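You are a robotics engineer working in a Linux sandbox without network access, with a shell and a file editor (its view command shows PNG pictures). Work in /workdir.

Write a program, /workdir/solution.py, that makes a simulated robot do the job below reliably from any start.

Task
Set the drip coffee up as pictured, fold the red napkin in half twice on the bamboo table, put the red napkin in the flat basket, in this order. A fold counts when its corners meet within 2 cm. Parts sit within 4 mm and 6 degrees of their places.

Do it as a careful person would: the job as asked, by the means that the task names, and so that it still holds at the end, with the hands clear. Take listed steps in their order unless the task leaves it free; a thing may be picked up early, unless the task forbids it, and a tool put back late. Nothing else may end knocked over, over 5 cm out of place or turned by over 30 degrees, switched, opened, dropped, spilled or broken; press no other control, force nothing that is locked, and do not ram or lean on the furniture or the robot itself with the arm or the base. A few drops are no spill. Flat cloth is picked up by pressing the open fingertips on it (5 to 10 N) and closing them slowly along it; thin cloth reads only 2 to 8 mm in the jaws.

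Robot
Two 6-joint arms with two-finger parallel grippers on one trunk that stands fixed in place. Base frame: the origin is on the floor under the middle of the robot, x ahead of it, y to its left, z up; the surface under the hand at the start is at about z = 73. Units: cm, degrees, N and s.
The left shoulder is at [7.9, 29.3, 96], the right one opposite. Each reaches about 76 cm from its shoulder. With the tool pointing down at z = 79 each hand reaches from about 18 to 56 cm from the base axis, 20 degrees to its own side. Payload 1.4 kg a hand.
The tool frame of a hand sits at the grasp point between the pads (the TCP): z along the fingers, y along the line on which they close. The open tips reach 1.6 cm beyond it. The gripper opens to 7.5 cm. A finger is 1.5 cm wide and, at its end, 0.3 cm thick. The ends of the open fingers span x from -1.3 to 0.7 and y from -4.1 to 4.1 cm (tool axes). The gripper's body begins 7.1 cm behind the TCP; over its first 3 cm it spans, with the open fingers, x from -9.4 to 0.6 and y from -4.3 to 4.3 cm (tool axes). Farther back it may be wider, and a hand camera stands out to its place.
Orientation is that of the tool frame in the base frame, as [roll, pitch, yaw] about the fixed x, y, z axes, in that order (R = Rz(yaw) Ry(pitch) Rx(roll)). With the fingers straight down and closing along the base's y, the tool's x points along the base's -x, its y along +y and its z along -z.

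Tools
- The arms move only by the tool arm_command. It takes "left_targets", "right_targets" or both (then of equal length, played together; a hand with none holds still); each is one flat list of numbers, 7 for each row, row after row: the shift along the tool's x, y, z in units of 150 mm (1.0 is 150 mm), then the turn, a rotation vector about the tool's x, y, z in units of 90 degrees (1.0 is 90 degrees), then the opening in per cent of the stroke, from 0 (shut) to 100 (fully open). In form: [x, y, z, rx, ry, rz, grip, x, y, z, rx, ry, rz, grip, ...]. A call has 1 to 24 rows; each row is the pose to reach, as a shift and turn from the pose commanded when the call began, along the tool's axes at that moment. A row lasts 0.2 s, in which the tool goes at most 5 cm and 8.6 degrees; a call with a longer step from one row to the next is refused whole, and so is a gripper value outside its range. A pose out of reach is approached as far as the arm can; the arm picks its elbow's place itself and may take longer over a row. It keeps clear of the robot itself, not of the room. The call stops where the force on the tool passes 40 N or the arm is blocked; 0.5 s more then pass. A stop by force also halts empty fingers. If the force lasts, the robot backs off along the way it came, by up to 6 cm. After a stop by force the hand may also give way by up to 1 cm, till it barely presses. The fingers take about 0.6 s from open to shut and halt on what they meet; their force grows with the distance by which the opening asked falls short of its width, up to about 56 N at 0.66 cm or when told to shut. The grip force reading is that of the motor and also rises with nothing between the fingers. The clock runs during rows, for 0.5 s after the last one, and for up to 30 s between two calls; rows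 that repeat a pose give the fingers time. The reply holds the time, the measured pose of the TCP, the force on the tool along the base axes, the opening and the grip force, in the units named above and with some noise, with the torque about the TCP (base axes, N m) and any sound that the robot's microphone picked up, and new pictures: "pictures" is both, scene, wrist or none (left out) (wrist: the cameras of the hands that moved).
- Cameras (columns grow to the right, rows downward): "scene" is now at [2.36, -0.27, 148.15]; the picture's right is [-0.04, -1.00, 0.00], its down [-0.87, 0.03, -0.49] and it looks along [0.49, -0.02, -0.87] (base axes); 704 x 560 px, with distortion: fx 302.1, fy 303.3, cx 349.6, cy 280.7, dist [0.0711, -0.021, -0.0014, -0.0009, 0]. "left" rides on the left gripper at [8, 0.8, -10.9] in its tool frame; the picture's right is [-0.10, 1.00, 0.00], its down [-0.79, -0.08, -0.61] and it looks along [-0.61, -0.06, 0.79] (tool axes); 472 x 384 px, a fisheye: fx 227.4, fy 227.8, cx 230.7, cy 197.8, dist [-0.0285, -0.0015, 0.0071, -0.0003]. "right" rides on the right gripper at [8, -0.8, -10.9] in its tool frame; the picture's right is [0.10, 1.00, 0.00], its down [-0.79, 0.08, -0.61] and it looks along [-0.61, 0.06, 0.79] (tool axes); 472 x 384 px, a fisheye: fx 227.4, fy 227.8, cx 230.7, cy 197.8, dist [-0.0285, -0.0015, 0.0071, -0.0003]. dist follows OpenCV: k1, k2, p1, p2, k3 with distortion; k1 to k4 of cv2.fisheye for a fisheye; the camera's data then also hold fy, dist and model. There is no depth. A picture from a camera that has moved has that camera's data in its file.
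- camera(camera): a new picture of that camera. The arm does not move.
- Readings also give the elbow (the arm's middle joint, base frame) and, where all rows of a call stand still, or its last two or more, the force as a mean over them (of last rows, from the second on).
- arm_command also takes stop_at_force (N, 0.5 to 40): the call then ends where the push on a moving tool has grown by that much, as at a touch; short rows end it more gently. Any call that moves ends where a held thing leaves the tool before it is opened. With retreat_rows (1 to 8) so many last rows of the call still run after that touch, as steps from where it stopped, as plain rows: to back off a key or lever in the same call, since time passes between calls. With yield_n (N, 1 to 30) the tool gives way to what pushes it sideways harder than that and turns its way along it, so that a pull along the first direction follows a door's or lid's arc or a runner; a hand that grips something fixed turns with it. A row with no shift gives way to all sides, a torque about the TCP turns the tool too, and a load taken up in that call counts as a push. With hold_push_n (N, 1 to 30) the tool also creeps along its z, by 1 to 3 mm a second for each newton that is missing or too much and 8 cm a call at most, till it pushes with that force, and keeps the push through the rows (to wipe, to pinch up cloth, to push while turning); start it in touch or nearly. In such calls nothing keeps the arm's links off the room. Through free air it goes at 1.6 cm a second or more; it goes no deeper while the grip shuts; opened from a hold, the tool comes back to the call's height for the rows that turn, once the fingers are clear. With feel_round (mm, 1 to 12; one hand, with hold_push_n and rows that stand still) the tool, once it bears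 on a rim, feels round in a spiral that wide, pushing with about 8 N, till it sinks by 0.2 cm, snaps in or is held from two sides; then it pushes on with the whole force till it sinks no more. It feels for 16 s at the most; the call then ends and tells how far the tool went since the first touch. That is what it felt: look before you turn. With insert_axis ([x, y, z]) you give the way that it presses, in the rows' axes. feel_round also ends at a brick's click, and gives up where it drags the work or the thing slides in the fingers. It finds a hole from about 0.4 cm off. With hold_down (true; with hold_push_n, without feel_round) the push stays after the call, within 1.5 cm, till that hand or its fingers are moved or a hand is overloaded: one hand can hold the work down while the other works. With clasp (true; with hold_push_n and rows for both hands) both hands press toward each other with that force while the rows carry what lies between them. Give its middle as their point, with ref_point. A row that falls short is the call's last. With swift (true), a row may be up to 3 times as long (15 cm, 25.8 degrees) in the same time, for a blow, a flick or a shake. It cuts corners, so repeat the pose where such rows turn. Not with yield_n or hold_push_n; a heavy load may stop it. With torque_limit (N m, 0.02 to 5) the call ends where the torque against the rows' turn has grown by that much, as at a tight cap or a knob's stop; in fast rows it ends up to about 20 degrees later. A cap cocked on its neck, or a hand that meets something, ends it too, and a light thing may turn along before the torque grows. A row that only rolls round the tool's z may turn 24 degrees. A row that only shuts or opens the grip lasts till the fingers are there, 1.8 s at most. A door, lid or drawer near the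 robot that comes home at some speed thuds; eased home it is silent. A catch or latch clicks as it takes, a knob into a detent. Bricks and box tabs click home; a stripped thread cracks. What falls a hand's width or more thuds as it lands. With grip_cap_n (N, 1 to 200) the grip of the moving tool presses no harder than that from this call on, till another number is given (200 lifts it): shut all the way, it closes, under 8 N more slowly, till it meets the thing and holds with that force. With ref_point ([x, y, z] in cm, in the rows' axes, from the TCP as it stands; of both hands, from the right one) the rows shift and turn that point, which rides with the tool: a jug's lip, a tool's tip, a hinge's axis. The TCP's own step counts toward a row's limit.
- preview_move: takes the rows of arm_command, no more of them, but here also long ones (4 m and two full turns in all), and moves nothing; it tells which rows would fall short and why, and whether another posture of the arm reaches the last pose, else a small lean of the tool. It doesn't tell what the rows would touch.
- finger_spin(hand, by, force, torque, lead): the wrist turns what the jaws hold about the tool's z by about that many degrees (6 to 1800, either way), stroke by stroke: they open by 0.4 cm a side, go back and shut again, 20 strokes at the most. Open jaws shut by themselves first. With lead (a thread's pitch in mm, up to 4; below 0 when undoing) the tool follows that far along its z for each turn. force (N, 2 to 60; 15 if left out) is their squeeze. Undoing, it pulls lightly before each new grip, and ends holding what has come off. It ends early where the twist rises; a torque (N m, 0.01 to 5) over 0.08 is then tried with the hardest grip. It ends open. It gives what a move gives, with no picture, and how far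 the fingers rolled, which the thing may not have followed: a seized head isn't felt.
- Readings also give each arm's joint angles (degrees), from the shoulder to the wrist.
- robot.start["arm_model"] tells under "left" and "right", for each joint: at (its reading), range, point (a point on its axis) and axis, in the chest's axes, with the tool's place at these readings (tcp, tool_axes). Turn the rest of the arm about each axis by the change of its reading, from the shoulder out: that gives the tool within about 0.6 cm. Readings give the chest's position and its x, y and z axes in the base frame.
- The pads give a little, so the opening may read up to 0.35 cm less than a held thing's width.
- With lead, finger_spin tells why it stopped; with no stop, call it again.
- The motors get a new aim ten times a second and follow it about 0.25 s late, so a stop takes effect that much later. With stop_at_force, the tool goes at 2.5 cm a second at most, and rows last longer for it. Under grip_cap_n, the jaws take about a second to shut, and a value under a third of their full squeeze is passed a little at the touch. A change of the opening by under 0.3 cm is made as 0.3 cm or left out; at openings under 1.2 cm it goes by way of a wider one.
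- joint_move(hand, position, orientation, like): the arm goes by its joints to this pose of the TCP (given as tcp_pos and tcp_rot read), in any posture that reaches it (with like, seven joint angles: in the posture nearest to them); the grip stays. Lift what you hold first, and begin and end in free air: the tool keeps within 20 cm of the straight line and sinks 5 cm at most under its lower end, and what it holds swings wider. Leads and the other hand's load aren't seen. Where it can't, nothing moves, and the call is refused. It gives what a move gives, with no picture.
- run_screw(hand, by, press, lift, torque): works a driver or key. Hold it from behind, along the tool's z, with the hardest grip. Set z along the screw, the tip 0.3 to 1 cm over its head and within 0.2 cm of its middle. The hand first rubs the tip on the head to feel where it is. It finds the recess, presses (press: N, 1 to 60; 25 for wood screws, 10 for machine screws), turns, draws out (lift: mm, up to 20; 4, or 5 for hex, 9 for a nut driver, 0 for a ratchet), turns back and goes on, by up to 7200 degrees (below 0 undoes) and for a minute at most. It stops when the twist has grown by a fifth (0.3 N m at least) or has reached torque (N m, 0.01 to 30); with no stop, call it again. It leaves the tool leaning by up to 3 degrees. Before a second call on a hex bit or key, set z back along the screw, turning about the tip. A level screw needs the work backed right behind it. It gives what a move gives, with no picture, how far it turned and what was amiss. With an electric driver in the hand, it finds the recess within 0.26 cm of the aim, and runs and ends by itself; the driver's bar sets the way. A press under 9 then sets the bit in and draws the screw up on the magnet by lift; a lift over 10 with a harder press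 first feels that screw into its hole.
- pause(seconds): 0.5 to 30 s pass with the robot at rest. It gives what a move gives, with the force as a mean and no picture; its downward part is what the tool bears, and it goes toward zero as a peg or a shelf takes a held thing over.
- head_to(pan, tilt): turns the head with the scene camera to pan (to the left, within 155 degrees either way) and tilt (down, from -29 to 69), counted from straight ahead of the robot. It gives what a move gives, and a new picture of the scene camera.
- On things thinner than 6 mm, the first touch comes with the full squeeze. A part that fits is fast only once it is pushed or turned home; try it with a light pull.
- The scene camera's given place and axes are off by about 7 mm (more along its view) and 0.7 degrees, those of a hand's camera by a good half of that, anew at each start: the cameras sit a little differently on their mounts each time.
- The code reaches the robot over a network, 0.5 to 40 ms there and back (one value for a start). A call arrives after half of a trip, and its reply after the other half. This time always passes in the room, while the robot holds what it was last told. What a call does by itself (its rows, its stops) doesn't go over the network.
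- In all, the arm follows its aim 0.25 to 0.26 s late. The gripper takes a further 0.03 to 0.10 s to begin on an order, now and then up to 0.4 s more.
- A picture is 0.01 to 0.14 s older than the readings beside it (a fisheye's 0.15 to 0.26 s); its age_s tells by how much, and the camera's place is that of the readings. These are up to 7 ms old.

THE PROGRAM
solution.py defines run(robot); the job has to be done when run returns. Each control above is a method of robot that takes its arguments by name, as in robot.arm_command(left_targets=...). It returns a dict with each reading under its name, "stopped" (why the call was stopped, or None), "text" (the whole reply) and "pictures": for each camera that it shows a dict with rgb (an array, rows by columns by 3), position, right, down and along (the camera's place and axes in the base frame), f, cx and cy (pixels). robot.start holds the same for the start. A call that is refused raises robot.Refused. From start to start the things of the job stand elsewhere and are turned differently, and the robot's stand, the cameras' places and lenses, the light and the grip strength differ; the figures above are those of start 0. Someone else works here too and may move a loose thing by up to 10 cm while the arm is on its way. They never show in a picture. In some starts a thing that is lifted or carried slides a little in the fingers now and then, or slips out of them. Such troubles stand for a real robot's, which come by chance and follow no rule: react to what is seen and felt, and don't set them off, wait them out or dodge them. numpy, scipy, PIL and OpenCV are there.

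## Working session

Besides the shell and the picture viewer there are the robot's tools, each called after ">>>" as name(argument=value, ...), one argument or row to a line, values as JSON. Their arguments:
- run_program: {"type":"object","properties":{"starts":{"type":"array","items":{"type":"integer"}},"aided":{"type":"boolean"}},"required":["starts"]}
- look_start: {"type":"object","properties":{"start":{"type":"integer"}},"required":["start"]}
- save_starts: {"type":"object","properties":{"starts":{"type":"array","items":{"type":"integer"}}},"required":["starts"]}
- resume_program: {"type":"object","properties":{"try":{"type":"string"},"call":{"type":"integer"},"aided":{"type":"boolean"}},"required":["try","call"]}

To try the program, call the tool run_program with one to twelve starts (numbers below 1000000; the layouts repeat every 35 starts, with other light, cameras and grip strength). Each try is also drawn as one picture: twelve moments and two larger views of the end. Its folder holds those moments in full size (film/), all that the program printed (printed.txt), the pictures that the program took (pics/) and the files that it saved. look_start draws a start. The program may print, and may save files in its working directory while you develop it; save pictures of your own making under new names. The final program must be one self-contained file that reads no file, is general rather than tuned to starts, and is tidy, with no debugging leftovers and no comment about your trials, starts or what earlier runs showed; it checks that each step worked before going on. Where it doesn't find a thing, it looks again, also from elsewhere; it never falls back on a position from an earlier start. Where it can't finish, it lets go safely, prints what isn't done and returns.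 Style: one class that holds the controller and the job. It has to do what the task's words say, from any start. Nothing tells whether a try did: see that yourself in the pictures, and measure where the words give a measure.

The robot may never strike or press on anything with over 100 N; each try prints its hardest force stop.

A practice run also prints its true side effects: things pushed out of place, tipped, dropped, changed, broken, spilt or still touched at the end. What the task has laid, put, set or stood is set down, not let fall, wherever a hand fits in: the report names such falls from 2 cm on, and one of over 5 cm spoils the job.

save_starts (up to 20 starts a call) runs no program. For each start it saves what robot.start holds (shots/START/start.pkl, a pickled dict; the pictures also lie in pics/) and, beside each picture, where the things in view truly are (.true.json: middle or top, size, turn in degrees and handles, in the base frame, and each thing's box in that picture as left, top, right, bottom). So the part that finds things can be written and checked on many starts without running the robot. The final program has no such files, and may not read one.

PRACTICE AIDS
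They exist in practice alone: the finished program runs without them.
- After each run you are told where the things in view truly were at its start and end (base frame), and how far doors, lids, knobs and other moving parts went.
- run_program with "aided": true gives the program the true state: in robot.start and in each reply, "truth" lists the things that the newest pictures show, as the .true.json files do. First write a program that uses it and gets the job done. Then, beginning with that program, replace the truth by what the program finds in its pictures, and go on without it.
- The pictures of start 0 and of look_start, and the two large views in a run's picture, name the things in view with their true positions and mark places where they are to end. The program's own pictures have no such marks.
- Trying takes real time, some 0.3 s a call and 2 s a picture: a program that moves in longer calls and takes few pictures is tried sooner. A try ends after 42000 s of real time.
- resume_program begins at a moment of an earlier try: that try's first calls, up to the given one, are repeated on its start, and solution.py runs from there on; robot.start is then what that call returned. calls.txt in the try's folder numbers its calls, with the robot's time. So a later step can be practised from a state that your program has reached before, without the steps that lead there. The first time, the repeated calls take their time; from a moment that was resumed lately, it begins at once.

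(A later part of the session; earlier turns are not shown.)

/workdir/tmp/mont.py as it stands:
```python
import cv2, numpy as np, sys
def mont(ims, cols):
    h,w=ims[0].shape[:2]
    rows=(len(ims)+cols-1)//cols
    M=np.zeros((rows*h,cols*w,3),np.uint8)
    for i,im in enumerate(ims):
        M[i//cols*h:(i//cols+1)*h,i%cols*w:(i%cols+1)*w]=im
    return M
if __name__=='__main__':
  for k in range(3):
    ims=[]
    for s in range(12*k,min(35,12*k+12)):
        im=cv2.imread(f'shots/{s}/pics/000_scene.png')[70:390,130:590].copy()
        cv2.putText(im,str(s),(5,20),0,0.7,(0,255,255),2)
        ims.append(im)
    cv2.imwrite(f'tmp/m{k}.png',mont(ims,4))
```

```bash
cd /workdir; cat src/35_search.py src/40_plan.py
```

```text
def table_tint(picture):
    planes = picture['planes'][picture['clear'] > 0]
    wood = planes[(planes[:, 0] > 0.8) & (planes[:, 1] < -0.15) & (planes[:, 1] > -0.5)]
    return np.median(wood, axis=0) * [0, 1, 1] if len(wood) > 500 else np.array([0, -0.33, 0.12])


def likeness(picture, pose, name, offsets):
    """How well a thing's colours match, from 0 to 1, for each of many offsets in the camera's frame."""
    angles = np.arange(6) * np.pi / 3
    spots = np.array([[r * np.cos(a), r * np.sin(a), *rest] for r, *rest in COLOURS[name] for a in angles])
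    seen = sample(picture['planes'], project(picture, carry(pose, spots[:, :3]) + offsets[:, None]))
    miss = (seen - picture['tint'] - spots[:, 3:]) / [0.17, 0.13 if name == 'tea' else 0.06, 0.04]
    return np.exp(-(miss ** 2).sum(-1) / 4).mean(1)


def search_table(picture, camera, name):
    """Likely poses of a thing that stands anywhere on the table, the best match first."""
    step = 0.4 if name in BODIES else 0.8
    yaws = {'server': range(0, 180, 9), 'basket': range(0, 90, 9)}.get(name, [0])
    tile = np.array(list(itertools.product(np.arange(-6, 6, step), np.arange(-6, 6, step), [0])))
    seen, finds = invert(camera), []
    for x, y in itertools.product(range(24, 80, 12), range(-60, 42, 12)):
        colour = likeness(picture, seen @ shift(x, y, TABLE), name, tile @ seen[:3, :3].T)
        grid, colour = tile[colour > 0.2], colour[colour > 0.2]
        for yaw in yaws if len(grid) else []:
            pose = shift(x, y, TABLE) @ turn(2, yaw)
            edges = unhidden_edges(name, {name: pose}, camera[:3, 3])
            edges = edges if name in BODIES else edges[edges[:, 9] == STEP]
            score = colour * match(picture, seen @ pose, edges, grid @ seen[:3, :3].T, 3.5 * step)
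            for _ in range(2):
                best = np.argmax(score)
                finds.append((score[best], shift(*grid[best]) @ pose))
                score[norm(grid - grid[best], axis=1) < 3] = -1
    poses = []
    for score, pose in sorted(finds, key=lambda find: -find[0])[:200]:
        if score > 0.05 and all(norm(pose[:3, 3] - other[:3, 3]) > 2.5 for other in poses):
            poses.append(pose)
    return poses[:4] + [pose @ turn(2, 180) for pose in poses[:4] if name == 'server']


def find_on_table(picture, camera, name):
    """The search's poses, fitted and scored, the best first."""
    def edges_at(pose):
        return unhidden_edges(name, {name: camera @ pose}, camera[:3, 3])

    finds, none = [], np.zeros((1, 3))
    for pose in search_table(picture, camera, name):
        pose = fit_edges(picture, invert(camera) @ pose, np.diag([0.4, 0.4, 0.05, 0.3, 0.3, 4]) ** 2, edges_at)[0]
        score = match(picture, pose, edges_at(pose), none) * likeness(picture, pose, name, none)
        finds.append((score[0], camera @ pose))
    return sorted(finds, key=lambda find: -find[0])


# ---------------------------------------------------------------- room to move

# The coffee in the card's order: each part's support, its height on it, and how deep it dips in.
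STACKING = {'tumbler': ('server', BOARD, 0.9), 'phin': ('tumbler', 7.25, 0.6), 'press': ('phin', 2.8, 3.3),
            'lid': ('phin', 5.6, 0.55), 'pot': ('server', BOARD, 0.9), 'tea': ('server', BOARD, 0.9)}
# How each part is held: its width in the jaws and the height of the fingertips on it.
GRIPS = {'tumbler': (5.5, 5.2), 'phin': (5.4, 3.5), 'press': (1.2, 2.7), 'lid': (1.45, 1.8),
         'pot': (4.1, 2.3), 'tea': (4.6, 2.3)}
PAD = np.array([-0.35, 0, 0.9])
GRIP_FORCE = 25
# Flat things as rounded boxes: corner radius, bottom, top and half the straight lengths.
SLABS = {'server': [(2.07, 0, RING_TOP, 6.4, 4.7)], 'basket': [(1.5, 0, 2.4, 8.5, 8.5)],
         'card': [(0.1, 0, 27, 5, 25)], 'table': [(0.1, -30, 0, 200, 200)]}
HAND_BALLS = np.array([[x, y, -8.6, 1.3] for x in (-0.6, -4.4, -8.2) for y in (-3.9, 0, 3.9)]
                      + [[-4.4, 0, z, 3.3] for z in (-12, -17, -22)]
                      + [[8.7, 0.8, -12.2, 2.3], [8.7, -0.8, -12.2, 2.3], [5, 0, -13, 1.3], [2, 0, -13, 1.3]])
FINGER_BALLS = np.array([[0.7 - r - share * (2 - 2 * r + 0.86 * (TIP - z)), r, z, r] for share in (0, 0.5, 1)
                         for z, r in ((1.4, 0.2), (0, 0.3), (-1.5, 0.45), (-3, 0.75), (-4.5, 1.1), (-6, 1.3))])


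def opening(name):
    return min(GRIPS[name][0] + 2.2, STROKE)


def seat(name, poses):
    support, height, _ = STACKING[name]
    return poses[support] @ shift(*SEATS.get(name, (0, 0))[:2], height)


def supports(name):
    return {STACKING[name][0]} | supports(STACKING[name][0]) if name in STACKING else set()


def grip_pose(name, foot, yaw, lean):
    """The tool's pose for holding a part that stands upright at foot."""
    pose = tool_pose([0, 0, 0], yaw, lean)
    axis, lowest = carry(pose, PAD), carry(pose, [0.5, 0, TIP])
    return shift(*(foot - [axis[0], axis[1], lowest[2] - GRIPS[name][1]])) @ pose


def distance(balls, name, pose):
    """The least distance of balls (x, y, z, radius in the last axis) from a thing."""
    points = carry(invert(pose), balls[..., :3])
    least = np.inf
    for radius, bottom, top, *straight in BODIES.get(name) or SLABS[name]:
        out = norm(np.maximum(abs(points[..., :2]) - (straight or 0), 0), axis=-1) - radius
        up = np.maximum(points[..., 2] - top, bottom - points[..., 2])
        gap = np.hypot(np.maximum(out, 0), np.maximum(up, 0)) + np.minimum(np.maximum(out, up), 0)
        least = min(least, (gap - balls[..., 3]).min())
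    return least


def clearance(tools, gap, poses, spared=(), load=None):
    """The least distance of the hand from the things, over the given tool poses.

    load is a held part's name and pose in the tool. It and the fingers' ends may touch the spared things.
    """
    fingers = np.vstack([(FINGER_BALLS + [0, gap / 2, 0, 0]) * [1, side, 1, 1] for side in (1, -1)])
    ends, body = fingers[fingers[:, 2] > -2], np.vstack([fingers[fingers[:, 2] <= -2], HAND_BALLS])
    if load:
        rim = [[r * np.cos(a), r * np.sin(a), z] for r, bottom, top in BODIES[load[0]] for z in (bottom, top)
               for a in np.arange(10) * np.pi / 5]
        ends = np.vstack([ends, np.column_stack([carry(load[1], rim), np.zeros(len(rim))])])
    balls = np.vstack([body, ends])
    balls = np.array([np.column_stack([carry(tool, balls[:, :3]), balls[:, 3]]) for tool in tools])
    return min(distance(balls[:, :len(body)] if name in spared else balls, name, pose)
               for name, pose in poses.items() if not (load and name == load[0]))


def outward(hand, point):
    """The level direction from a shoulder to a point."""
    way = np.array([point[0] - 6, point[1] + 30 * SIDE[hand], 0])
    return way / norm(way)


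def best_yaw(hand, name, foot, lean, poses, spared, rise):
    """The merit and the yaw of the best way to come down on a part's place by rise."""
    options = [(-np.inf, 0.0)]
    for swing in range(-90, 91, 10):
        yaw = heading(outward(hand, foot)) + swing
        tools = [shift(z=z) @ grip_pose(name, foot, yaw, lean) for z in (0, rise / 2, rise)]
        slack = min(leeway(hand, tools[0]), leeway(hand, tools[2]))
        if slack > 2:
            room = clearance(tools, opening(name), poses, spared)
            merit = min(room, 1.2) * 2 + min(room, 3) * 0.3 + min(slack, 10) / 8 - abs(swing) / 150
            options.append((merit - 10 * (room < 0.4), yaw))
    return max(options)


def plan_part(name, poses, hands=SIDE):
    """The best merit, hand, lean, and yaws for taking and for setting a part; the merit is over 0 if it can be done."""
    others = {other: pose for other, pose in poses.items() if other != name}
    plans = []
    for hand, lean in itertools.product(hands, range(10, 57, 4)):
        down, yaw_down = best_yaw(hand, name, seat(name, poses)[:3, 3], lean, others, supports(name),
                                  STACKING[name][2] + 1)
        if down > -5:
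            up, yaw_up = best_yaw(hand, name, poses[name][:3, 3], lean, others, supports(name), 4)
            plans.append((min(up, down) + 0.2 * max(up, down) - lean / 50, hand, lean, yaw_up, yaw_down))
    return max(plans, default=(-np.inf, None, 0, 0, 0))


def plan_coffee(poses, names):
    """The merit of the worst step in setting up these parts."""
    poses, merits = dict(poses), []
    for name in names:
        merits.append(plan_part(name, poses)[0])
        poses[name] = seat(name, poses)
    return min(merits)


def steps_between(start, end, stride, angle):
    change = untwist(invert(start) @ end)
    return int(np.ceil(max(norm(change[:3]) / stride, norm(change[3:]) / angle, 1e-6)))


def plan_route(hand, start, goal, gap, poses, spared=(), load=None):
    """Waypoints that rise, cross and come down, as low as the things allow; and their clearance."""
    def raised(pose, height, back):
        pose = shift(*(-back * outward(hand, pose[:3, 3]))) @ shift(z=max(height - pose[2, 3], 0)) @ pose
        for _ in range(15):
            if joints(hand, pose)[2] > 30:
                break
            pose = shift(*-outward(hand, pose[:3, 3])) @ pose
        return pose

    wanted = min(2.5, clearance([start, goal], gap, poses, spared, load) - 0.1)
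    lowest, routes = max(start[2, 3], goal[2, 3]), []
    for height, back in itertools.product(np.arange(lowest, max(lowest + 5, 103), 2), (0, 5, 10)):
        way = [start, raised(start, height, 0), raised(goal, height, back), goal]
        if back:
            way.insert(3, raised(goal, min(height, goal[2, 3] + 4), 0))
        tools = [blend(a, b, share) for a, b in zip(way, way[1:])
                 for share in np.linspace(0, 1, steps_between(a, b, 1.5, 6) + 1)[1:]]
        over = [tool for tool in tools if min(norm((tool - end)[:2, 3]) for end in (start, goal)) > 1.5]
        room = min(clearance(tools, gap, poses, spared, load) - wanted,
                   clearance(over, gap, poses, (), load) - min(wanted, 1.5) if over else 0)
        room += min(0, min(leeway(hand, tool) for tool in tools) - 0.5)
        routes.append((room, way[1:]))
        if room >= 0:
            break
    room, way = max(routes, key=lambda route: route[0])
    return way, room + wanted
```

```bash
cd /workdir; cat src/50_class.py src/60_coffee.py; cat tmp/dbg.py; cat build.sh
```

```text
# ---------------------------------------------------------------- the controller and the job

# The filter's blocks of six numbers, each with its mean and standard deviation at the start. A joint's
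# error is an offset, a sag under its load, a lag behind its last motion, and a play that any move renews.
ARM_ERRORS = {'offset': ([0] * 6, [1.5, 1.5, 1.5, 2, 2, 3]),
              'sag': ([0, 0.03, 0.1, 0.8, 0.8, 0], [0, 0.12, 0.25, 0.7, 0.7, 0.2]),
              'lag': ([0.12, 0.03, 0.03, 0, 0.05, 0.05], [0.06, 0.05, 0.06, 0.06, 0.07, 0.05]),
              'play': ([0] * 6, [0.07, 0.08, 0.1, 0.2, 0.25, 0.15]),
              'mount': ([0] * 6, [0.25, 0.25, 0.45, 0.4, 0.4, 0.4])}
BLOCKS = {'scene': ([0] * 6, [0.7, 0.7, 1.0, 0.7, 0.7, 0.7]), 'glance': ([0] * 6, [0.08] * 6),
          **{(hand, kind): prior for hand in SIDE for kind, prior in ARM_ERRORS.items()},
          **{name: ([0] * 6, [0] * 6) for name in RINGS}}
SLOT = {key: slice(6 * i, 6 * i + 6) for i, key in enumerate(BLOCKS)}
# The share of a thing's edges that a picture has to show for it to count as seen.
SEEN = {'server': 0.6, 'phin': 0.5, 'lid': 0.55, 'tea': 0.5, 'press': 0.5, 'pot': 0.45, 'tumbler': 0.4, 'basket': 0.45}


class Trouble(Exception):
    """A step that could not be done."""


class Job:
    def __init__(self, robot):
        self.robot, self.reading = robot, robot.start
        self.x = np.concatenate([mean for mean, _ in BLOCKS.values()]).astype(float)
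        self.spread = np.diag(np.concatenate([sigma for _, sigma in BLOCKS.values()]) ** 2)
        self.anchor, self.holder, self.fixtures, self.missed = {}, {}, {'table': shift(z=TABLE)}, set()
        self.aim = {hand: self.read(hand) for hand in SIDE}
        self.gap = {hand: self.reading[hand + '_finger_gap'] for hand in SIDE}
        self.q = {hand: joints(hand, self.read(hand)) for hand in SIDE}
        self.loads = {hand: joint_loads(hand, self.q[hand]) for hand in SIDE}
        self.sense = {hand: np.zeros(6) for hand in SIDE}
        self.mount = {hand: invert(self.read(hand)) @ camera_pose(robot.start['pictures'][hand]) for hand in SIDE}
        self.pictures = {}

    # ------------------------------------------------------------ the belief

    def read(self, hand):
        roll, pitch, yaw = self.reading[hand + '_tcp_rot']
        return shift(*self.reading[hand + '_tcp_pos']) @ turn(2, yaw) @ turn(1, pitch) @ turn(0, roll)

    def joint_errors(self, hand, x, loads):
        offset, sag, lag, play = (x[SLOT[hand, kind]] for kind in ('offset', 'sag', 'lag', 'play'))
        return offset + sag * loads - lag * self.sense[hand] + play

    def tool(self, hand, x=None):
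        """Where the hand truly is."""
        x = self.x if x is None else x
        return links(hand, self.q[hand] + self.joint_errors(hand, x, self.loads[hand]))[-1]

    def reading_for(self, hand, pose):
        """What the hand reads when it truly is at pose."""
        q = joints(hand, pose)
        return links(hand, q - self.joint_errors(hand, self.x, joint_loads(hand, q)))[-1]

    def eye(self, camera, x=None):
        x = self.x if x is None else x
        if camera == 'scene':
            return self.pictures['scene']['pose'] @ twist(x[SLOT['scene']] + x[SLOT['glance']])
        return self.tool(camera, x) @ self.mount[camera] @ twist(x[SLOT[camera, 'mount']])

    def pose(self, name, x=None):
        x = self.x if x is None else x
        local = self.anchor[name] @ twist(x[SLOT[name]])
        return self.tool(self.holder[name], x) @ local if self.holder.get(name) else local

    def poses(self):
        return {**self.fixtures, **{name: self.pose(name) for name in self.anchor}}

    def columns(self, *owners):
        """The filter's entries that belong to these things, hands or cameras."""
        owners += ('glance',) * ('scene' in owners) + tuple(self.holder.get(owner) for owner in owners)
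        return [i for key, slot in SLOT.items() if (key if isinstance(key, str) else key[0]) in owners
                for i in range(slot.start, slot.stop)]

    def learn(self, miss, *owners):
        """Updates the filter with the knowledge that miss(x) is a standard normal error."""
        prior = self.x
        for _ in range(3):
            value, slope = derive(miss, self.x, self.columns(*owners))
            gain = np.linalg.solve(slope @ self.spread @ slope.T + np.eye(len(value)), slope @ self.spread).T
            before, self.x = self.x, prior - gain @ (value - slope @ (self.x - prior))
            if abs(self.x - before).max() < 0.3:
                break
        rest = np.eye(len(prior)) - gain @ slope
        self.spread = rest @ self.spread @ rest.T + gain @ gain.T

    def forget(self, key, kept, sigma):
        """Keeps only a share of what is known of a block, and adds new doubt."""
        slot, kept = SLOT[key], np.broadcast_to(kept, 6)
        self.x[slot] *= kept
        self.spread[slot] *= kept[:, None]
        self.spread[:, slot] *= kept
        self.spread[slot, slot] += np.diag(np.square(sigma))

    def put(self, name, pose, sigma):
        self.anchor[name], self.holder[name] = pose, None
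        self.forget(name, 0, sigma)

    def loosen(self, name, slide, angle):
        """Allows for a thing's having moved: over its support, or between the pads."""
        if self.holder[name]:
            lever = invert(self.anchor[name]) @ shift(*PAD)
            slope = derive(lambda v: untwist(lever @ twist(v) @ invert(lever)), np.zeros(6), range(6))[1]
            slope *= [slide, 0.005, slide, angle / 10, angle, angle / 10]
            self.spread[SLOT[name], SLOT[name]] += slope @ slope.T
        else:
            self.forget(name, 1, [slide, slide, 0, 0, 0, angle])

    def hand_over(self, name, holder):
        """Lets a thing ride with a hand from now on, or with none."""
        def local(x):
            return (invert(self.tool(holder, x)) if holder else np.eye(4)) @ self.pose(name, x)

        anchor, change = local(self.x), np.eye(len(self.x))
        change[SLOT[name]] = derive(lambda x: untwist(invert(anchor) @ local(x)), self.x, self.columns(name, holder))[1]
        self.spread = change @ self.spread @ change.T
        self.x[SLOT[name]] = 0
        self.anchor[name], self.holder[name] = anchor, holder

    def note(self, reply):
        self.reading = reply
        for hand in SIDE:
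            q = joints(hand, self.read(hand))
            moved, self.q[hand] = q - self.q[hand], q
            if abs(moved).max() > 0.12:
                self.loads[hand] = joint_loads(hand, q)
                self.sense[hand] = np.clip(self.sense[hand] + moved / 0.2, -1, 1)
                kept = np.exp(-abs(moved) / 1.0 - 0.1)
                self.forget((hand, 'play'), kept, np.sqrt(1 - kept ** 2) * ARM_ERRORS['play'][1])
                self.forget((hand, 'offset'), 1, np.full(6, 0.015 * np.sqrt(abs(moved).max())))
                for name in (name for name, holder in self.holder.items() if holder == hand):
                    self.loosen(name, 0.02 + 0.003 * abs(moved).max(), 0.2 + 0.03 * abs(moved).max())

    # ------------------------------------------------------------ looking

    def develop(self, camera, picture):
        picture = self.pictures[camera] = dict(picture, planes=colour_planes(picture['rgb']))
        if camera == 'scene':
            picture.update(pose=camera_pose(picture), clear=np.ones(picture['planes'].shape[:2], np.float32))
            self.forget('glance', 0, BLOCKS['glance'][1])
        else:
            tool = invert(self.eye(camera)) @ self.tool(camera)
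            picture['clear'] = hand_mask(picture, tool, self.reading[camera + '_finger_gap'])
        picture['tint'] = table_tint(picture)
        return picture

    def register(self, picture, relative, edges_at, enough, *owners):
        """Fits edges whose pose in the camera's frame is relative(x), and learns from them if enough are found."""
        guess = relative(self.x)
        slope = derive(lambda x: untwist(invert(guess) @ relative(x)), self.x, self.columns(*owners))[1]
        pose, share, evidence = fit_edges(picture, guess, slope @ self.spread @ slope.T, edges_at)
        if share >= enough:
            self.learn(lambda x: evidence[0] @ untwist(invert(pose) @ relative(x)) - evidence[1], *owners)
        return share >= enough

    def see_fingers(self, hand, picture):
        """Learns from the fingers' outline how the camera sits on the hand."""
        picture = dict(picture, planes=colour_planes(picture['rgb']), clear=np.ones(picture['rgb'].shape[:2], 'f4'))
        edges = finger_edges(self.reading[hand + '_finger_gap'])
        return self.register(picture, lambda x: invert(self.mount[hand] @ twist(x[SLOT[hand, 'mount']])),
                             lambda _: edges, 0.6, hand)

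    def see(self, camera, name):
        """Looks for a thing in a camera's last picture: True if seen, False if it isn't there, None if unsure."""
        picture, eye, poses = self.pictures[camera], self.eye(camera), self.poses()

        def edges_at(pose):
            edges = unhidden_edges(name, {**poses, name: eye @ pose}, eye[:3, 3])
            if len(edges) == 0:
                return edges
            return edges[sample(picture['clear'], project(picture, carry(pose, edges[:, :3]))) > 0.9]

        def relative(x):
            return invert(self.eye(camera, x)) @ self.pose(name, x)

        guess = relative(self.x)
        shown, whole = len(edges_at(guess)), len(thing_edges(name, invert(guess)[:3, 3]))
        if shown < max(10, 0.3 * whole):
            return None
        if self.register(picture, relative, edges_at, SEEN[name], camera, name):
            return True
        if shown < 0.6 * whole and not self.holder[name]:
            return None
        spread = self.spread.copy()
        self.loosen(name, 0.8, 6)
        if self.register(picture, relative, edges_at, SEEN[name] + 0.1, camera, name):
            return True
        self.spread = spread
        return False

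    def observe(self, camera, picture):
        """Updates the belief from a picture, and returns the things that it showed."""
        self.develop(camera, picture)
        results = {name: self.see(camera, name) for name in SEEN if name in self.anchor}
        self.seen = {name for name, result in results.items() if result}
        self.missed = self.missed - self.seen | {name for name, result in results.items() if result is False}
        return self.seen

    def survey(self):
        """Parks the hands and finds with the scene camera what is not where it was thought to be."""
        for pan, tilt, aside in ((-6, 58, 0), (-14, 62, 5), (4, 54, 8)):
            for hand in SIDE:
                self.park(hand, aside)
            self.note(self.robot.head_to(pan=pan, tilt=tilt))
            seen = self.observe('scene', self.reading['pictures']['scene'])
            lost = [name for name in SEEN if name not in seen and name not in self.placed and not self.holder.get(name)]
            for name in list(lost):
                others = {other: self.pose(other) for other in self.anchor if other not in lost}
                for score, pose in find_on_table(self.pictures['scene'], self.eye('scene'), name):
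                    middle = np.append(carry(pose, [0, 0, 0.6]), 1.0)
                    if score > 0.22 and all(distance(middle, *other) > 0 for other in others.items()):
                        self.put(name, pose, [1, 1, 0.02, 0.1, 0.1, 3])
                        self.see('scene', name)
                        self.missed.discard(name)
                        lost.remove(name)
                        break
            if not lost:
                return
        raise Trouble('not found: ' + ', '.join(lost))

    # ------------------------------------------------------------ moving

    def play(self, rows, look=False, **options):
        """Sends rows of (commanded pose, opening in cm) for one or both hands."""
        count = len(next(iter(rows.values())))
        for first in range(0, count, 24):
            targets = {}
            for hand, line in rows.items():
                back = invert(self.aim[hand])
                targets[hand + '_targets'] = [
                    float(value) for pose, gap in line[first:first + 24]
                    for value in (*untwist(back @ pose) / np.repeat([15, 90], 3), np.clip(100 * gap / STROKE, 0, 100))]
            last = first + 24 >= count
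            self.note(self.robot.arm_command(pictures='wrist' if look and last else 'none', **targets, **options))
            for hand, line in rows.items():
                self.aim[hand], self.gap[hand] = line[first:first + 24][-1]
                if self.reading['stopped']:
                    self.aim[hand] = self.read(hand)
            if self.reading['stopped']:
                return False
        for hand in rows if look else []:
            self.observe(hand, self.reading['pictures'][hand])
        return True

    def glide(self, ways, gap=None, speed=3.0, look=False, rest=0, **options):
        """Moves hands together through commanded poses, easing into and out of each."""
        rows = {hand: [] for hand in ways}
        for leg in range(len(next(iter(ways.values())))):
            ends = {hand: ([self.aim[hand]] + way)[leg:leg + 2] for hand, way in ways.items()}
            if all(abs(a - b).max() < 1e-3 for a, b in ends.values()):
                continue
            cruise = max(steps_between(a, b, speed, 2.7 * speed) for a, b in ends.values())
            pace = np.minimum(1, (np.minimum(np.arange(cruise + 2), np.arange(cruise + 2)[::-1]) + 1) / 3)
            pace = pace if cruise > 1 else np.ones(1)
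            for hand, (a, b) in ends.items():
                rows[hand] += [blend(a, b, share) for share in np.cumsum(pace) / pace.sum()]
        for hand, line in rows.items():
            line += [ways[hand][-1]] * max(rest, 2 * look, len(line) == 0)
        return self.play({hand: [(pose, self.gap[hand] if gap is None else gap) for pose in line]
                          for hand, line in rows.items()}, look, **options)

    def go(self, hand, *poses, **options):
        """Moves a hand through true poses."""
        return self.glide({hand: [self.reading_for(hand, pose) for pose in poses]}, **options)

    def nudge(self, hand, pose, **options):
        """Corrects a hand by what it lacks of a true pose nearby, so that friction is made up for."""
        aim = self.aim[hand] @ invert(self.tool(hand)) @ pose
        lead = untwist(invert(self.reading_for(hand, pose)) @ aim)
        lead *= np.repeat([min(1, 1.0 / (norm(lead[:3]) + 1e-9)), min(1, 1.0 / (norm(lead[3:]) + 1e-9))], 3)
        return self.glide({hand: [self.reading_for(hand, pose) @ twist(lead)]}, **{'speed': 0.7, **options})

    def load(self, hand):
        for name, holder in self.holder.items():
            if holder == hand:
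                return name, invert(self.tool(hand)) @ self.pose(name)
        return None

    def travel(self, hand, goal, spared=(), **options):
        """Takes a hand to a true pose, over whatever stands between."""
        gap = max(self.reading[hand + '_finger_gap'], options.get('gap') or 0)
        way, _ = plan_route(hand, self.tool(hand), goal, gap, self.poses(), spared, self.load(hand))
        if not self.go(hand, *way, **options):
            raise Trouble('the arm met something on its way')

    def park(self, hand, aside=0):
        goal = tool_pose([22 - aside / 2, -(41 + aside) * SIDE[hand], 100], -20 * SIDE[hand])
        if norm((self.tool(hand) - goal)[:3, 3]) > 3.5:
            self.travel(hand, goal)

    def fingers(self, hand, gap, rows=3, **options):
        line = [(self.aim[hand], value) for value in np.linspace(self.reading[hand + '_finger_gap'], gap, rows + 1)[1:]]
        return self.play({hand: line + line[-1:] * 2}, **options)

    # ------------------------------------------------------------ the coffee

    def off_seat(self, name):
        """A part's distance from its place, level and in height, and its tilt."""
        miss = invert(seat(name, self.poses())) @ self.pose(name)
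        return norm(miss[:2, 3]), miss[2, 3], np.degrees(np.arccos(min(miss[2, 2], 1)))

    def take(self, name):
        """Grips a part and lifts it; returns the hand and the yaw for setting it down, or None if it has to be tried again."""
        merit, hand, lean, yaw, yaw_down = plan_part(name, self.poses())
        if merit < 0:
            raise Trouble(f'no room to handle the {name}')
        self.park('left' if hand == 'right' else 'right')

        def grip(rise=0.0):
            return shift(z=rise) @ grip_pose(name, self.pose(name)[:3, 3], yaw, lean)

        above = BODIES[name][-1][2] - GRIPS[name][1] + 3
        planned = self.pose(name)[:3, 3]
        self.travel(hand, grip(above), gap=opening(name), look=True)
        if name not in self.seen or norm(self.pose(name)[:3, 3] - planned) > 2.5:
            return None
        self.go(hand, grip(above), grip(0.3), speed=1.5, look=True)
        for _ in range(4):
            if name in self.seen and norm((self.tool(hand) - grip())[:3, 3]) < 0.15:
                break
            self.nudge(hand, grip(), look=True)
        if name not in self.seen:
            return None
        self.fingers(hand, GRIPS[name][0] + 0.5, 2, grip_cap_n=GRIP_FORCE)
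        self.fingers(hand, 0, 1, grip_cap_n=GRIP_FORCE)
        if abs(self.reading[hand + '_finger_gap'] - GRIPS[name][0]) > 0.6:
            self.fingers(hand, opening(name))
            return None
        self.forget(name, 1, [0.15, 0.15, 0.03, 1.5, 1.5, 0])
        self.learn(lambda x: self.between_pads(hand, name, x), hand, name)
        self.hand_over(name, hand)
        self.go(hand, shift(z=STACKING[name][2] + 1.0) @ self.tool(hand), speed=1.0, look=True)
        return hand, yaw_down

    def between_pads(self, hand, name, x):
        held = invert(self.tool(hand, x)) @ self.pose(name, x)
        return np.array([carry(held, [0, 0, GRIPS[name][1] + 1])[1] / 0.06, held[1, 2] / np.radians(0.7)])

    def holds(self, hand, name):
        return abs(self.reading[hand + '_finger_gap'] - GRIPS[name][0]) < 0.7

    def set_down(self, name, hand, yaw):
        """Brings the held part to its place and lets go."""
        support, _, depth = STACKING[name]

        def over(rise):
            held = self.load(hand)[1]
            place = shift(*seat(name, self.poses())[:3, 3]) @ shift(z=rise)
            return place @ turn(2, yaw + 90 - heading(invert(held)[:2, 1])) @ invert(held)

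        self.travel(hand, over(depth + 1.5), supports(name), speed=2.0, look=True)
        for attempt in range(3):
            self.go(hand, over(depth + 0.7), speed=0.7, look=True)
            for _ in range(6):
                level, height, _ = self.off_seat(name)
                if level < 0.07 and height < depth + 0.45:
                    break
                self.nudge(hand, over(depth + 0.25), look=True)
            for _ in range(int(depth) + 6):
                height = self.off_seat(name)[1]
                if height < 0.1:
                    break
                self.nudge(hand, over(max(height - (0.45 if height > depth - 0.3 else 1.0), 0)), look=True)
            if self.off_seat(name)[1] < 0.25:
                break
        self.fingers(hand, GRIPS[name][0] + 0.5, 3)
        self.hand_over(name, None)
        self.forget(name, 1, [0.1, 0.1, 0.15, 1.5, 1.5, 0])
        self.fingers(hand, opening(name), 2, look=True)
        self.travel_up(hand, BODIES[name][-1][2] - GRIPS[name][1] + 1.5, look=True)

    def travel_up(self, hand, rise, **options):
        """Draws a hand back from a thing: upward, and toward the shoulder where the arm is stretched."""
        start = self.tool(hand)
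        back = -start[:3, 2] * [1, 1, 0]
        self.go(hand, shift(*(back * rise * 0.7)) @ shift(z=rise) @ start, speed=1.5, **options)

    def set_up_coffee(self):
        for name in STACKING:
            for attempt in range(3):
                taken = self.take(name)
                if taken:
                    self.set_down(name, *taken)
                    level, height, tilt = self.off_seat(name)
                    if level < 0.3 and abs(height) < 0.4 and tilt < 4:
                        self.placed.append(name)
                        break
                self.survey()
            else:
                raise Trouble(f'the {name} is not in its place')

    def run(self):
        self.placed = []
        for hand in SIDE:
            self.see_fingers(hand, self.robot.start['pictures'][hand])
        self.survey()
        self.fixtures['card'] = shift(*self.pose('server')[:3, 3]) @ shift(14.5)
        self.set_up_coffee()
        for hand in SIDE:
            self.park(hand)


def run(robot):
    Job(robot).run()


# ======== DEBUG WRAPPER (development only)
import pickle, time, sys, traceback, copy
np.set_printoptions(precision=2, suppress=True, linewidth=220)
NM = {'server': 'coffee server', 'basket': 'flat basket', 'phin': 'phin cup', 'tea': 'small tea cup', 'pot': 'milk pot', 'lid': 'phin lid', 'press': 'phin press', 'tumbler': 'small tumbler'}
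_fit = fit_edges
SHARES = []
def fit_edges(*a):
    r = _fit(*a); SHARES.append(r[1]); return r
class Dbg(Job):
    def __init__(s, robot):
        s.f = open('out.txt', 'w'); s.pk = open('log.pkl', 'wb'); s.truth = {}; s.n = 0; s.nobs = 0; s.t0 = time.time()
        Job.__init__(s, robot); s.take_truth(robot.start)
    def P(s, *a): print(*a, file=s.f, flush=True)
    def take_truth(s, r):
        for t in r.get('truth') or []: s.truth[t['name']] = t
    def where(s): return '>'.join(f.name for f in traceback.extract_stack() if f.name in Job.__dict__ and f.name not in ('run', 'note', 'play', 'glide', 'set_up_coffee', 'observe', 'go'))[-40:]
    def state(s): return copy.deepcopy({k: v for k, v in s.__dict__.items() if k not in ('robot', 'f', 'pk', 'pictures', 'reading')} | {'reading': {k: v for k, v in s.reading.items() if k not in ('pictures', 'text')}})
    def note(s, r):
        s.n += 1; s.take_truth(r); Job.note(s, r)
    def play(s, rows, look=False, **o):
        ok = Job.play(s, rows, look, **o); r = s.reading
        for h in rows:
            s.P('#%d t%.0f w%.0f' % (s.n, r['clock'], time.time() - s.t0), s.where(), h[0], len(rows[h]), s.tool(h)[:3, 3], 'lag', (s.read(h) - s.aim[h])[:3, 3], 'F', r[h + '_force'], 'gap', r[h + '_finger_gap'], r[h + '_finger_force'], (r['stopped'] or '')[:70])
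        return ok
    def see(s, c, name):
        k = len(SHARES); r = Job.see(s, c, name)
        if SHARES[k:]: s.line += ' %s%s%s' % (name[:3], {True: ':', False: '!', None: '?'}[r], '/'.join('%d' % (100 * v) for v in SHARES[k:]))
        return r
    def observe(s, c, p):
        pickle.dump(dict(i=s.nobs, n=s.n, where=s.where(), cam=c, pic={k: v for k, v in p.items() if k != 'rgb'}, png=cv2.imencode('.png', p['rgb'])[1], state=s.state()), s.pk); s.pk.flush()
        s.line = ''; r = Job.observe(s, c, p); extra = ''
        for name in STACKING:
            if name in s.anchor and name not in s.placed and all(n in s.anchor for n in supports(name)):
                d = s.pose(name)[:3, 3] - seat(name, s.poses())[:3, 3]; extra = ' | %s off %s tilt %.1f' % (name, d, s.off_seat(name)[2])
                sup = STACKING[name][0]
                if NM[name] in s.truth and NM[sup] in s.truth:
                    def mid(n): return carry(s.pose(n), [0, 0, {'server': .95}.get(n) or max(b[2] for b in BODIES[n]) / 2])
                    extra += ' ERR %s ttilt %s' % (mid(name) - mid(sup) - np.subtract(s.truth[NM[name]]['centre'], s.truth[NM[sup]]['centre']), s.truth[NM[name]].get('tilt'))
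                break
        s.P('  obs%d' % s.nobs, c[0], s.line, extra); s.nobs += 1
        return r
def run(robot):
    j = Dbg(robot)
    try: j.run()
    except Exception:
        j.P(traceback.format_exc()); print(traceback.format_exc()[-300:])
    j.P('END', j.n, time.process_time())
#!/bin/bash
cd /workdir; cat src/[0-9]*.py > tmp/core.py
cp tmp/core.py solution.py; for f in "$@"; do cat tmp/$f.py >> solution.py; done
python3 -c "import ast;ast.parse(open('/workdir/solution.py').read())"
```

```bash
cd /workdir; cat runs/010_start14/out.txt | cut -c1-200 | head -60; cat tmp/shapefit.py | head -80
```

```text
#1 t4 w6 survey>park>travel l 16 [ 22.12  41.02 100.25] lag [0.08 0.06 0.25] F [-0.8, -0.1, 0.2] gap 7.51 0.1 
#2 t6 w12 survey>park>travel r 11 [ 22.14 -40.92 100.03] lag [0.1  0.03 0.03] F [-1.2, 0.0, 0.2] gap 7.51 0.1 
  obs0 s  
  obs1 r  ser:90 lid:98 tea:87 pre:59 tum:64  | tumbler off [-11.64   3.8   -1.  ] tilt 0.1 ERR [-0.06 -0.1  -0.06] ttilt 0
#5 t16 w37 take>travel r 27 [47.06 -6.2  85.47] lag [ 0.07 -0.07  0.32] F [-0.5, 0.4, 0.6] gap 7.51 0.1 
  obs2 r  ser:81 lid:90 pre:59 tum:50  | tumbler off [-11.64   3.81  -1.  ] tilt 0.1 ERR [-0.06 -0.1  -0.05] ttilt 0
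#6 t19 w45 take r 9 [47.03 -6.11 80.53] lag [ 0.11 -0.02  0.36] F [-0.6, 0.3, 0.4] gap 7.51 0.0 
  obs3 r  ser:80 lid:97 pre:56 tum!37/45  | tumbler off [-11.64   3.81  -1.  ] tilt 0.1 ERR [-0.05 -0.1  -0.05] ttilt 0
#7 t20 w49 take>nudge r 3 [46.83 -6.16 79.74] lag [ 0.04 -0.01  0.26] F [-0.6, 0.2, 1.1] gap 7.51 0.0 
  obs4 r  ser:82 lid:100 pre:59 tum:44  | tumbler off [-11.63   3.81  -1.  ] tilt 0.1 ERR [-0.05 -0.1  -0.05] ttilt 0
#8 t21 w53 take>nudge r 3 [46.83 -6.16 79.75] lag [ 0.03 -0.08  0.16] F [-0.3, -0.4, -0.4] gap 7.51 0.0 
#9 t24 w58 take>fingers r 4 [46.83 -6.18 79.77] lag [ 0.04 -0.11  0.18] F [0.1, 0.1, -0.6] gap 5.91 0.1 
#10 t25 w62 take>fingers r 3 [46.83 -6.17 79.74] lag [ 0.07 -0.1   0.17] F [-0.2, -0.3, -0.1] gap 5.43 23.7 
  obs5 r  ser:84 lid:100 tea:68 pre:56 tum:52  | tumbler off [-12.37   3.19  -0.03] tilt 2.3 ERR [-0.07 -0.21 -0.09] ttilt 1
#11 t27 w68 take r 7 [46.26 -6.46 80.75] lag [-0.51 -0.27 -0.86] F [-1.3, -0.2, -1.1] gap 5.43 23.7 
  obs6 r  ser:86 tum:35/52  | tumbler off [-1.33 -0.04  2.72] tilt 1.8 ERR [-0.92 -0.44  0.27] ttilt 1
#12 t30 w79 set_down>travel r 12 [57.9  -9.49 83.18] lag [-0.38 -0.15 -0.37] F [-1.0, -0.7, -1.6] gap 5.43 23.6 
  obs7 r  ser:82 tum:47  | tumbler off [-0.71  0.    1.22] tilt 1.8 ERR [-0.91 -0.49  0.27] ttilt 0
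#13 t32 w88 set_down r 7 [58.45 -9.46 81.69] lag [-0.52 -0.01 -0.42] F [-0.9, -0.2, -0.8] gap 5.43 23.5 
  obs8 r  ser:83 tum:47  | tumbler off [ 0.06 -0.    1.22] tilt 0.5 ERR [-0.92 -0.5   0.26] ttilt 2
#14 t33 w94 set_down>nudge r 3 [59.07 -9.47 81.68] lag [-0.42  0.01 -0.34] F [0.1, 0.2, 0.5] gap 5.43 23.8 
  obs9 r  ser:86 tum!30/47  | tumbler off [0.34 0.07 1.2 ] tilt 0.2 ERR [-0.79 -0.44  0.25] ttilt 0
#15 t34 w101 set_down>nudge r 3 [59.25 -9.44 81.67] lag [-0.17  0.1   0.09] F [0.7, 1.5, 1.0] gap 5.4 23.1 
  obs10 r  ser:85 tum:24/50  | tumbler off [ 0.05 -0.02  1.19] tilt 1.4 ERR [-0.88 -0.51  0.24] ttilt 1
#16 t36 w106 set_down>nudge r 3 [59.16 -9.48 81.66] lag [0.01 0.14 0.52] F [1.1, 0.1, 2.0] gap 5.4 23.8 
  obs11 r  ser:78 tum!31/41  | tumbler off [0.22 0.01 1.16] tilt 0.3 ERR [-0.81 -0.5   0.21] ttilt 1
#17 t37 w113 set_down>nudge r 3 [59.15 -9.49 81.64] lag [0.12 0.19 0.95] F [-0.1, 0.4, 2.0] gap 5.4 23.8 
  obs12 r  ser:81 tum!20/43  | tumbler off [0.43 0.08 1.17] tilt 0.7 ERR [-0.73 -0.45  0.21] ttilt 0
#18 t38 w119 set_down>nudge r 3 [59.31 -9.44 81.64] lag [0.4  0.27 1.4 ] F [0.2, 0.5, 3.2] gap 5.4 23.4 
  obs13 r  ser:84 tum!19/40  | tumbler off [0.47 0.1  1.16] tilt 0.9 ERR [-0.7  -0.43  0.2 ] ttilt 0
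#19 t39 w126 set_down>nudge r 3 [59.33 -9.43 81.63] lag [0.59 0.36 1.41] F [-0.3, 0.3, 4.3] gap 5.4 23.3 
  obs14 r  ser:80 tum!23/44  | tumbler off [0.48 0.1  1.14] tilt 1.1 ERR [-0.71 -0.43  0.19] ttilt 0
#20 t40 w131 set_down>nudge r 3 [59.31 -9.44 81.62] lag [0.72 0.35 1.36] F [-0.4, 0.4, 3.8] gap 5.4 22.8 
  obs15 r  ser:82 tum!28/43  | tumbler off [-0.19 -0.11  1.23] tilt 0.6 ERR [-0.77 -0.41  0.28] ttilt 1
#21 t42 w138 set_down r 7 [58.82 -9.59 81.71] lag [-0.06 -0.07 -0.26] F [0.5, 0.0, -0.9] gap 5.4 23.0 
  obs16 r  ser:82 tum!34/36  | tumbler off [-0.18 -0.11  1.21] tilt 0.6 ERR [-0.76 -0.41  0.26] ttilt 1
#22 t44 w145 set_down>nudge r 3 [58.83 -9.59 81.69] lag [-0.2  -0.17 -0.21] F [-0.5, 0.2, 0.9] gap 5.4 22.9 
  obs17 r  ser:77 tum:40  | tumbler off [-0.18 -0.08  1.09] tilt 0.7 ERR [-0.85 -0.48  0.14] ttilt 1
#23 t45 w151 set_down>nudge r 3 [58.95 -9.54 81.68] lag [-0.24 -0.21 -0.15] F [0.1, -0.2, 0.4] gap 5.4 23.4 
  obs18 r  ser:78 tum:40  | tumbler off [-0.1  -0.05  1.05] tilt 0.3 ERR [-0.89 -0.45  0.1 ] ttilt 0
#24 t46 w155 set_down>nudge r 3 [58.98 -9.53 81.65] lag [-0.28 -0.2  -0.2 ] F [1.2, 0.5, 1.8] gap 5.4 22.9 
  obs19 r  ser:77 tum:42  | tumbler off [-0.06  0.02  1.03] tilt 0.4 ERR [-0.95 -0.5   0.08] ttilt 0
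#25 t47 w161 set_down>nudge r 3 [59.02 -9.48 81.65] lag [-0.32 -0.2  -0.32] F [-0.1, -0.3, -1.0] gap 5.4 22.4 
  obs20 r  ser:83 tum:42  | tumbler off [0.13 0.07 1.01] tilt 0.2 ERR [-0.89 -0.45  0.06] ttilt 0
#26 t48 w166 set_down>nudge r 3 [59.17 -9.45 81.63] lag [-0.24 -0.19  0.08] F [0.3, 0.1, 0.8] gap 5.4 22.5 
  obs21 r  ser:82 tum!18/37  | tumbler off [0.47 0.17 1.05] tilt 0.8 ERR [-0.69 -0.36 -0.01] ttilt 2
#27 t50 w172 set_down>nudge r 3 [59.43 -9.37 81.67] lag [ 0.07 -0.05  0.57] F [0.6, 0.0, 1.9] gap 5.4 22.7 
  obs22 r  ser:80 tum!21/43  | tumbler off [0.48 0.16 1.04] tilt 1.1 ERR [-0.71 -0.38  0.09] ttilt 1
#28 t51 w177 set_down>nudge r 3 [59.4  -9.38 81.67] lag [0.33 0.1  1.01] F [-0.5, 0.2, 1.8] gap 5.4 22.4 
  obs23 r  ser:84 tum!15/43  | tumbler off [0.48 0.16 1.04] tilt 0.9 ERR [-0.7  -0.37 -0.01] ttilt 1
#29 t52 w183 set_down>nudge r 3 [59.42 -9.37 81.67] lag [0.66 0.26 1.42] F [-0.5, -0.7, 1.8] gap 5.4 23.4 
  obs24 r  ser:80 tum!15/37  | tumbler off [0.47 0.16 1.04] tilt 1.1 ERR [-0.71 -0.37  0.08] ttilt 1
#30 t53 w188 set_down>nudge r 3 [59.4  -9.37 81.66] lag [0.77 0.3  1.39] F [0.9, -0.3, 3.0] gap 5.4 23.1 
  obs25 r  ser:81 tum!25/40  | tumbler off [0.47 0.16 1.04] tilt 1.1 ERR [-0.71 -0.37  0.08] ttilt 1
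#31 t55 w193 set_down>nudge r 3 [59.4  -9.37 81.67] lag [0.82 0.34 1.34] F [-0.3, -0.2, 2.3] gap 5.4 23.2 
  obs26 r  ser:79 tum:46  | tumbler off [-0.61 -0.19  1.08] tilt 1.8 ERR [-0.81 -0.46  0.02] ttilt 2
#32 t57 w201 set_down r 7 [58.66 -9.62 81.75] lag [-0.32 -0.17 -0.43] F [-1.3, 0.4, -0.9] gap 5.4 23.0 
  obs27 r  ser:78 tum:40  | tumbler off [-0.08  0.03  1.01] tilt 0.6 ERR [-0.86 -0.47 -0.04] ttilt 1
#33 t58 w207 set_down>nudge r 3 [59.07 -9.45 81.71] lag [-0.34 -0.11 -0.53] F [0.5, 0.9, -1.8] gap 5.4 22.4 
  obs28 r  ser:74 tum!35/34  | tumbler off [-0.08  0.01  1.02] tilt 0.6 ERR [-0.85 -0.49 -0.04] ttilt 1
import pickle,cv2,numpy as np,sys,glob
sys.path.insert(0,'/workdir/tmp')
import core as c
from core import *
from mont import mont
np.set_printoptions(precision=2,suppress=True,linewidth=170)
NM={'server':'coffee server','basket':'flat basket','phin':'phin cup','tea':'small tea cup','pot':'milk pot','lid':'phin lid','press':'phin press','tumbler':'small tumbler'}
def rd(r,h):
    a=r[h+'_tcp_rot'];return shift(*r[h+'_tcp_pos'])@turn(2,a[2])@turn(1,a[1])@turn(0,a[0])
def tposes(T): return {k:shift(*T[n]['centre'][:2],73)@turn(2,T[n]['yaw']) for k,n in NM.items() if n in T}
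def feats(name): return [('R',i) for i in range(len(c.RINGS[name]))]+[('W',i) for i in range(len(c.WALLS.get(name,[])))]
def fedges(name,kind,i,poses,eye):
    old=c.thing_edges
    c.thing_edges=(lambda n,e:ring_edges(e,*c.RINGS[name][i])) if kind=='R' else (lambda n,e:wall_edges(e,*c.WALLS[name][i]))
    try: return c.unhidden_edges(name,poses,eye)
    finally: c.thing_edges=old
def dparams(name,kind,i,E):
    Z=np.tile([0,0,1.],(len(E),1));N=E[:,6:9]
    if kind=='W':
        w=c.WALLS[name][i];s=((E[:,2]-w[2])/(w[4]-w[2]))[:,None];return {(name,kind,i,1):N*(1-s),(name,kind,i,3):N*s}
    D={(name,kind,i,2):N,(name,kind,i,3):Z};r=c.RINGS[name][i]
    if len(r)==6:
        for j in(0,1): D[(name,kind,i//2*2,4+j)]=np.tile(np.eye(3)[j],(len(E),1))
    if len(r)==8:
        for j in(0,1): D[(name,kind,i,6+j)]=np.sign(N.round(3))*np.eye(3)[j]
    return D
def shapefit(V,iters=4,spans=(4,3,2,2),only=None):
    for it in range(iters):
        keys={};A=np.zeros((150,150));b=np.zeros(150);st={}
        for v in V:
            p=v['p'];rows=[];C=v['C']
            for name in v['poses']:
                rel=invert(C)@v['poses'][name]
                for kind,i in feats(name):
                    E=fedges(name,kind,i,v['poses'],C[:3,3])
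                    if len(E): E=E[sample(p['clear'],project(p,carry(rel,E[:,:3])))>.9]
                    if len(E)<3: continue
                    px,n,ok=nearest_edges(p,rel,E,spans[it]);W=carry(v['poses'][name],E[:,:3])
                    f=lambda z,W=W:((project(p,carry(invert(C@twist(z)),W))-px)*n).sum(1)
                    e,J=derive(f,np.zeros(6),range(6));JJ=np.zeros((len(e),156));JJ[:,:6]=J
                    for k,d in dparams(name,kind,i,E).items(): JJ[:,6+keys.setdefault(k,len(keys))]=(f(np.zeros(6),W+.01*d@v['poses'][name][:3,:3].T)-e)/.01
                    zoom=p['f']/norm(W-C[:3,3],axis=1);noise=np.hypot(.25,.025*zoom)
                    w=ok/(1+(e/noise/spans[it]/.6)**2)/noise**2;rows.append((JJ,e,w))
                    _,_,wd=in_picture(p,rel,E);st.setdefault((name,kind,i),[]).append(np.c_[ok&(abs(e)<2.5*noise),abs(e)/zoom,strength(p,E,px,n*wd[:,None]),ok])
            if not rows: continue
            J,e,w=(np.concatenate(x) for x in zip(*rows));H=J.T@(J*w[:,None]);g=J.T@(w*e);H[:6,:6]+=np.eye(6)*10
            K=np.linalg.solve(H[:6,:6],np.c_[H[:6,6:],g[:6]]);A+=H[6:,6:]-H[6:,:6]@K[:,:-1];b+=g[6:]-H[6:,:6]@K[:,-1];v['K']=K
        lam=np.eye(150)*300
        for k,j in keys.items():
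            if k in(('server','R',0,3),) or (only and k[0] not in only): lam[j,j]=1e9
        d=-np.linalg.solve(A+lam,b)
        for v in V:
            if 'K' in v: v['C']=v['C']@twist(-v['K'][:,-1]-v['K'][:,:-1]@d)
        for (name,kind,i,j),q in keys.items():
            L=(c.RINGS if kind=='R' else c.WALLS)[name]
            for ii in ([i,i+1] if len(L[i])==6 and j>3 else [i]): t=list(L[ii]);t[j]+=d[q];L[ii]=tuple(t)
    for k,S in st.items():
        S=np.concatenate(S);L=(c.RINGS if k[1]=='R' else c.WALLS)[k[0]][k[2]]
        print(k,np.array(L[1:]),'n',len(S),'in %.2f err %.3f str %.2f'%(S[:,0].mean(),np.median(S[S[:,3]>0,1]),np.median(S[:,2])))
def drawfit(p,rgb,C,poses,sc=2,names=None):
    im=cv2.resize(rgb[...,::-1],None,fx=sc,fy=sc,interpolation=cv2.INTER_CUBIC)
    im=(im*(.6+.4*cv2.resize(p['clear'],None,fx=sc,fy=sc))[...,None]).astype(np.uint8)
    for name in names or poses:
        E=unhidden_edges(name,poses,C[:3,3])
        if len(E)==0: continue
        rel=invert(C)@poses[name];u=project(p,carry(rel,E[:,:3]));px,n,ok=nearest_edges(p,rel,E,2);ok&=norm(px-u,axis=1)<1
        for a,o in zip(u,ok):
            if abs(a).max()<2000: cv2.circle(im,tuple(np.round(((a+.5)*sc-.5)*16).astype(int)),16,(0,255,0) if o else (0,0,255),-1,cv2.LINE_AA,4)
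    return im
if __name__=='__main__':
    V=pickle.load(open('tmp/V2.pkl','rb'))
    for v in V:
        p=v['p'];p['planes']=colour_planes(p['rgb']);h=v['hand'];tool=invert(camera_pose(p))@rd(v['r'],h);gap=v['r'][h+'_finger_gap']
        p['clear']=np.ones(p['rgb'].shape[:2],np.float32);E=finger_edges(gap)
        tool,q,_=fit_edges(p,tool,np.eye(6)*.2,lambda _:E);p['clear']=hand_mask(p,tool,gap)
        v['C']=shift(*v['pose'][0]);v['C'][:3,:3]=v['pose'][1];v['poses']=tposes(v['T'])
    shapefit(V,6,(5,4,3,3,2,2))
    cv2.imwrite('tmp/a.png',mont([drawfit(v['p'],v['p']['rgb'],v['C'],v['poses'],1.6)[:480] for v in (V[3],V[30],V[-3],V[-6])],2))
```

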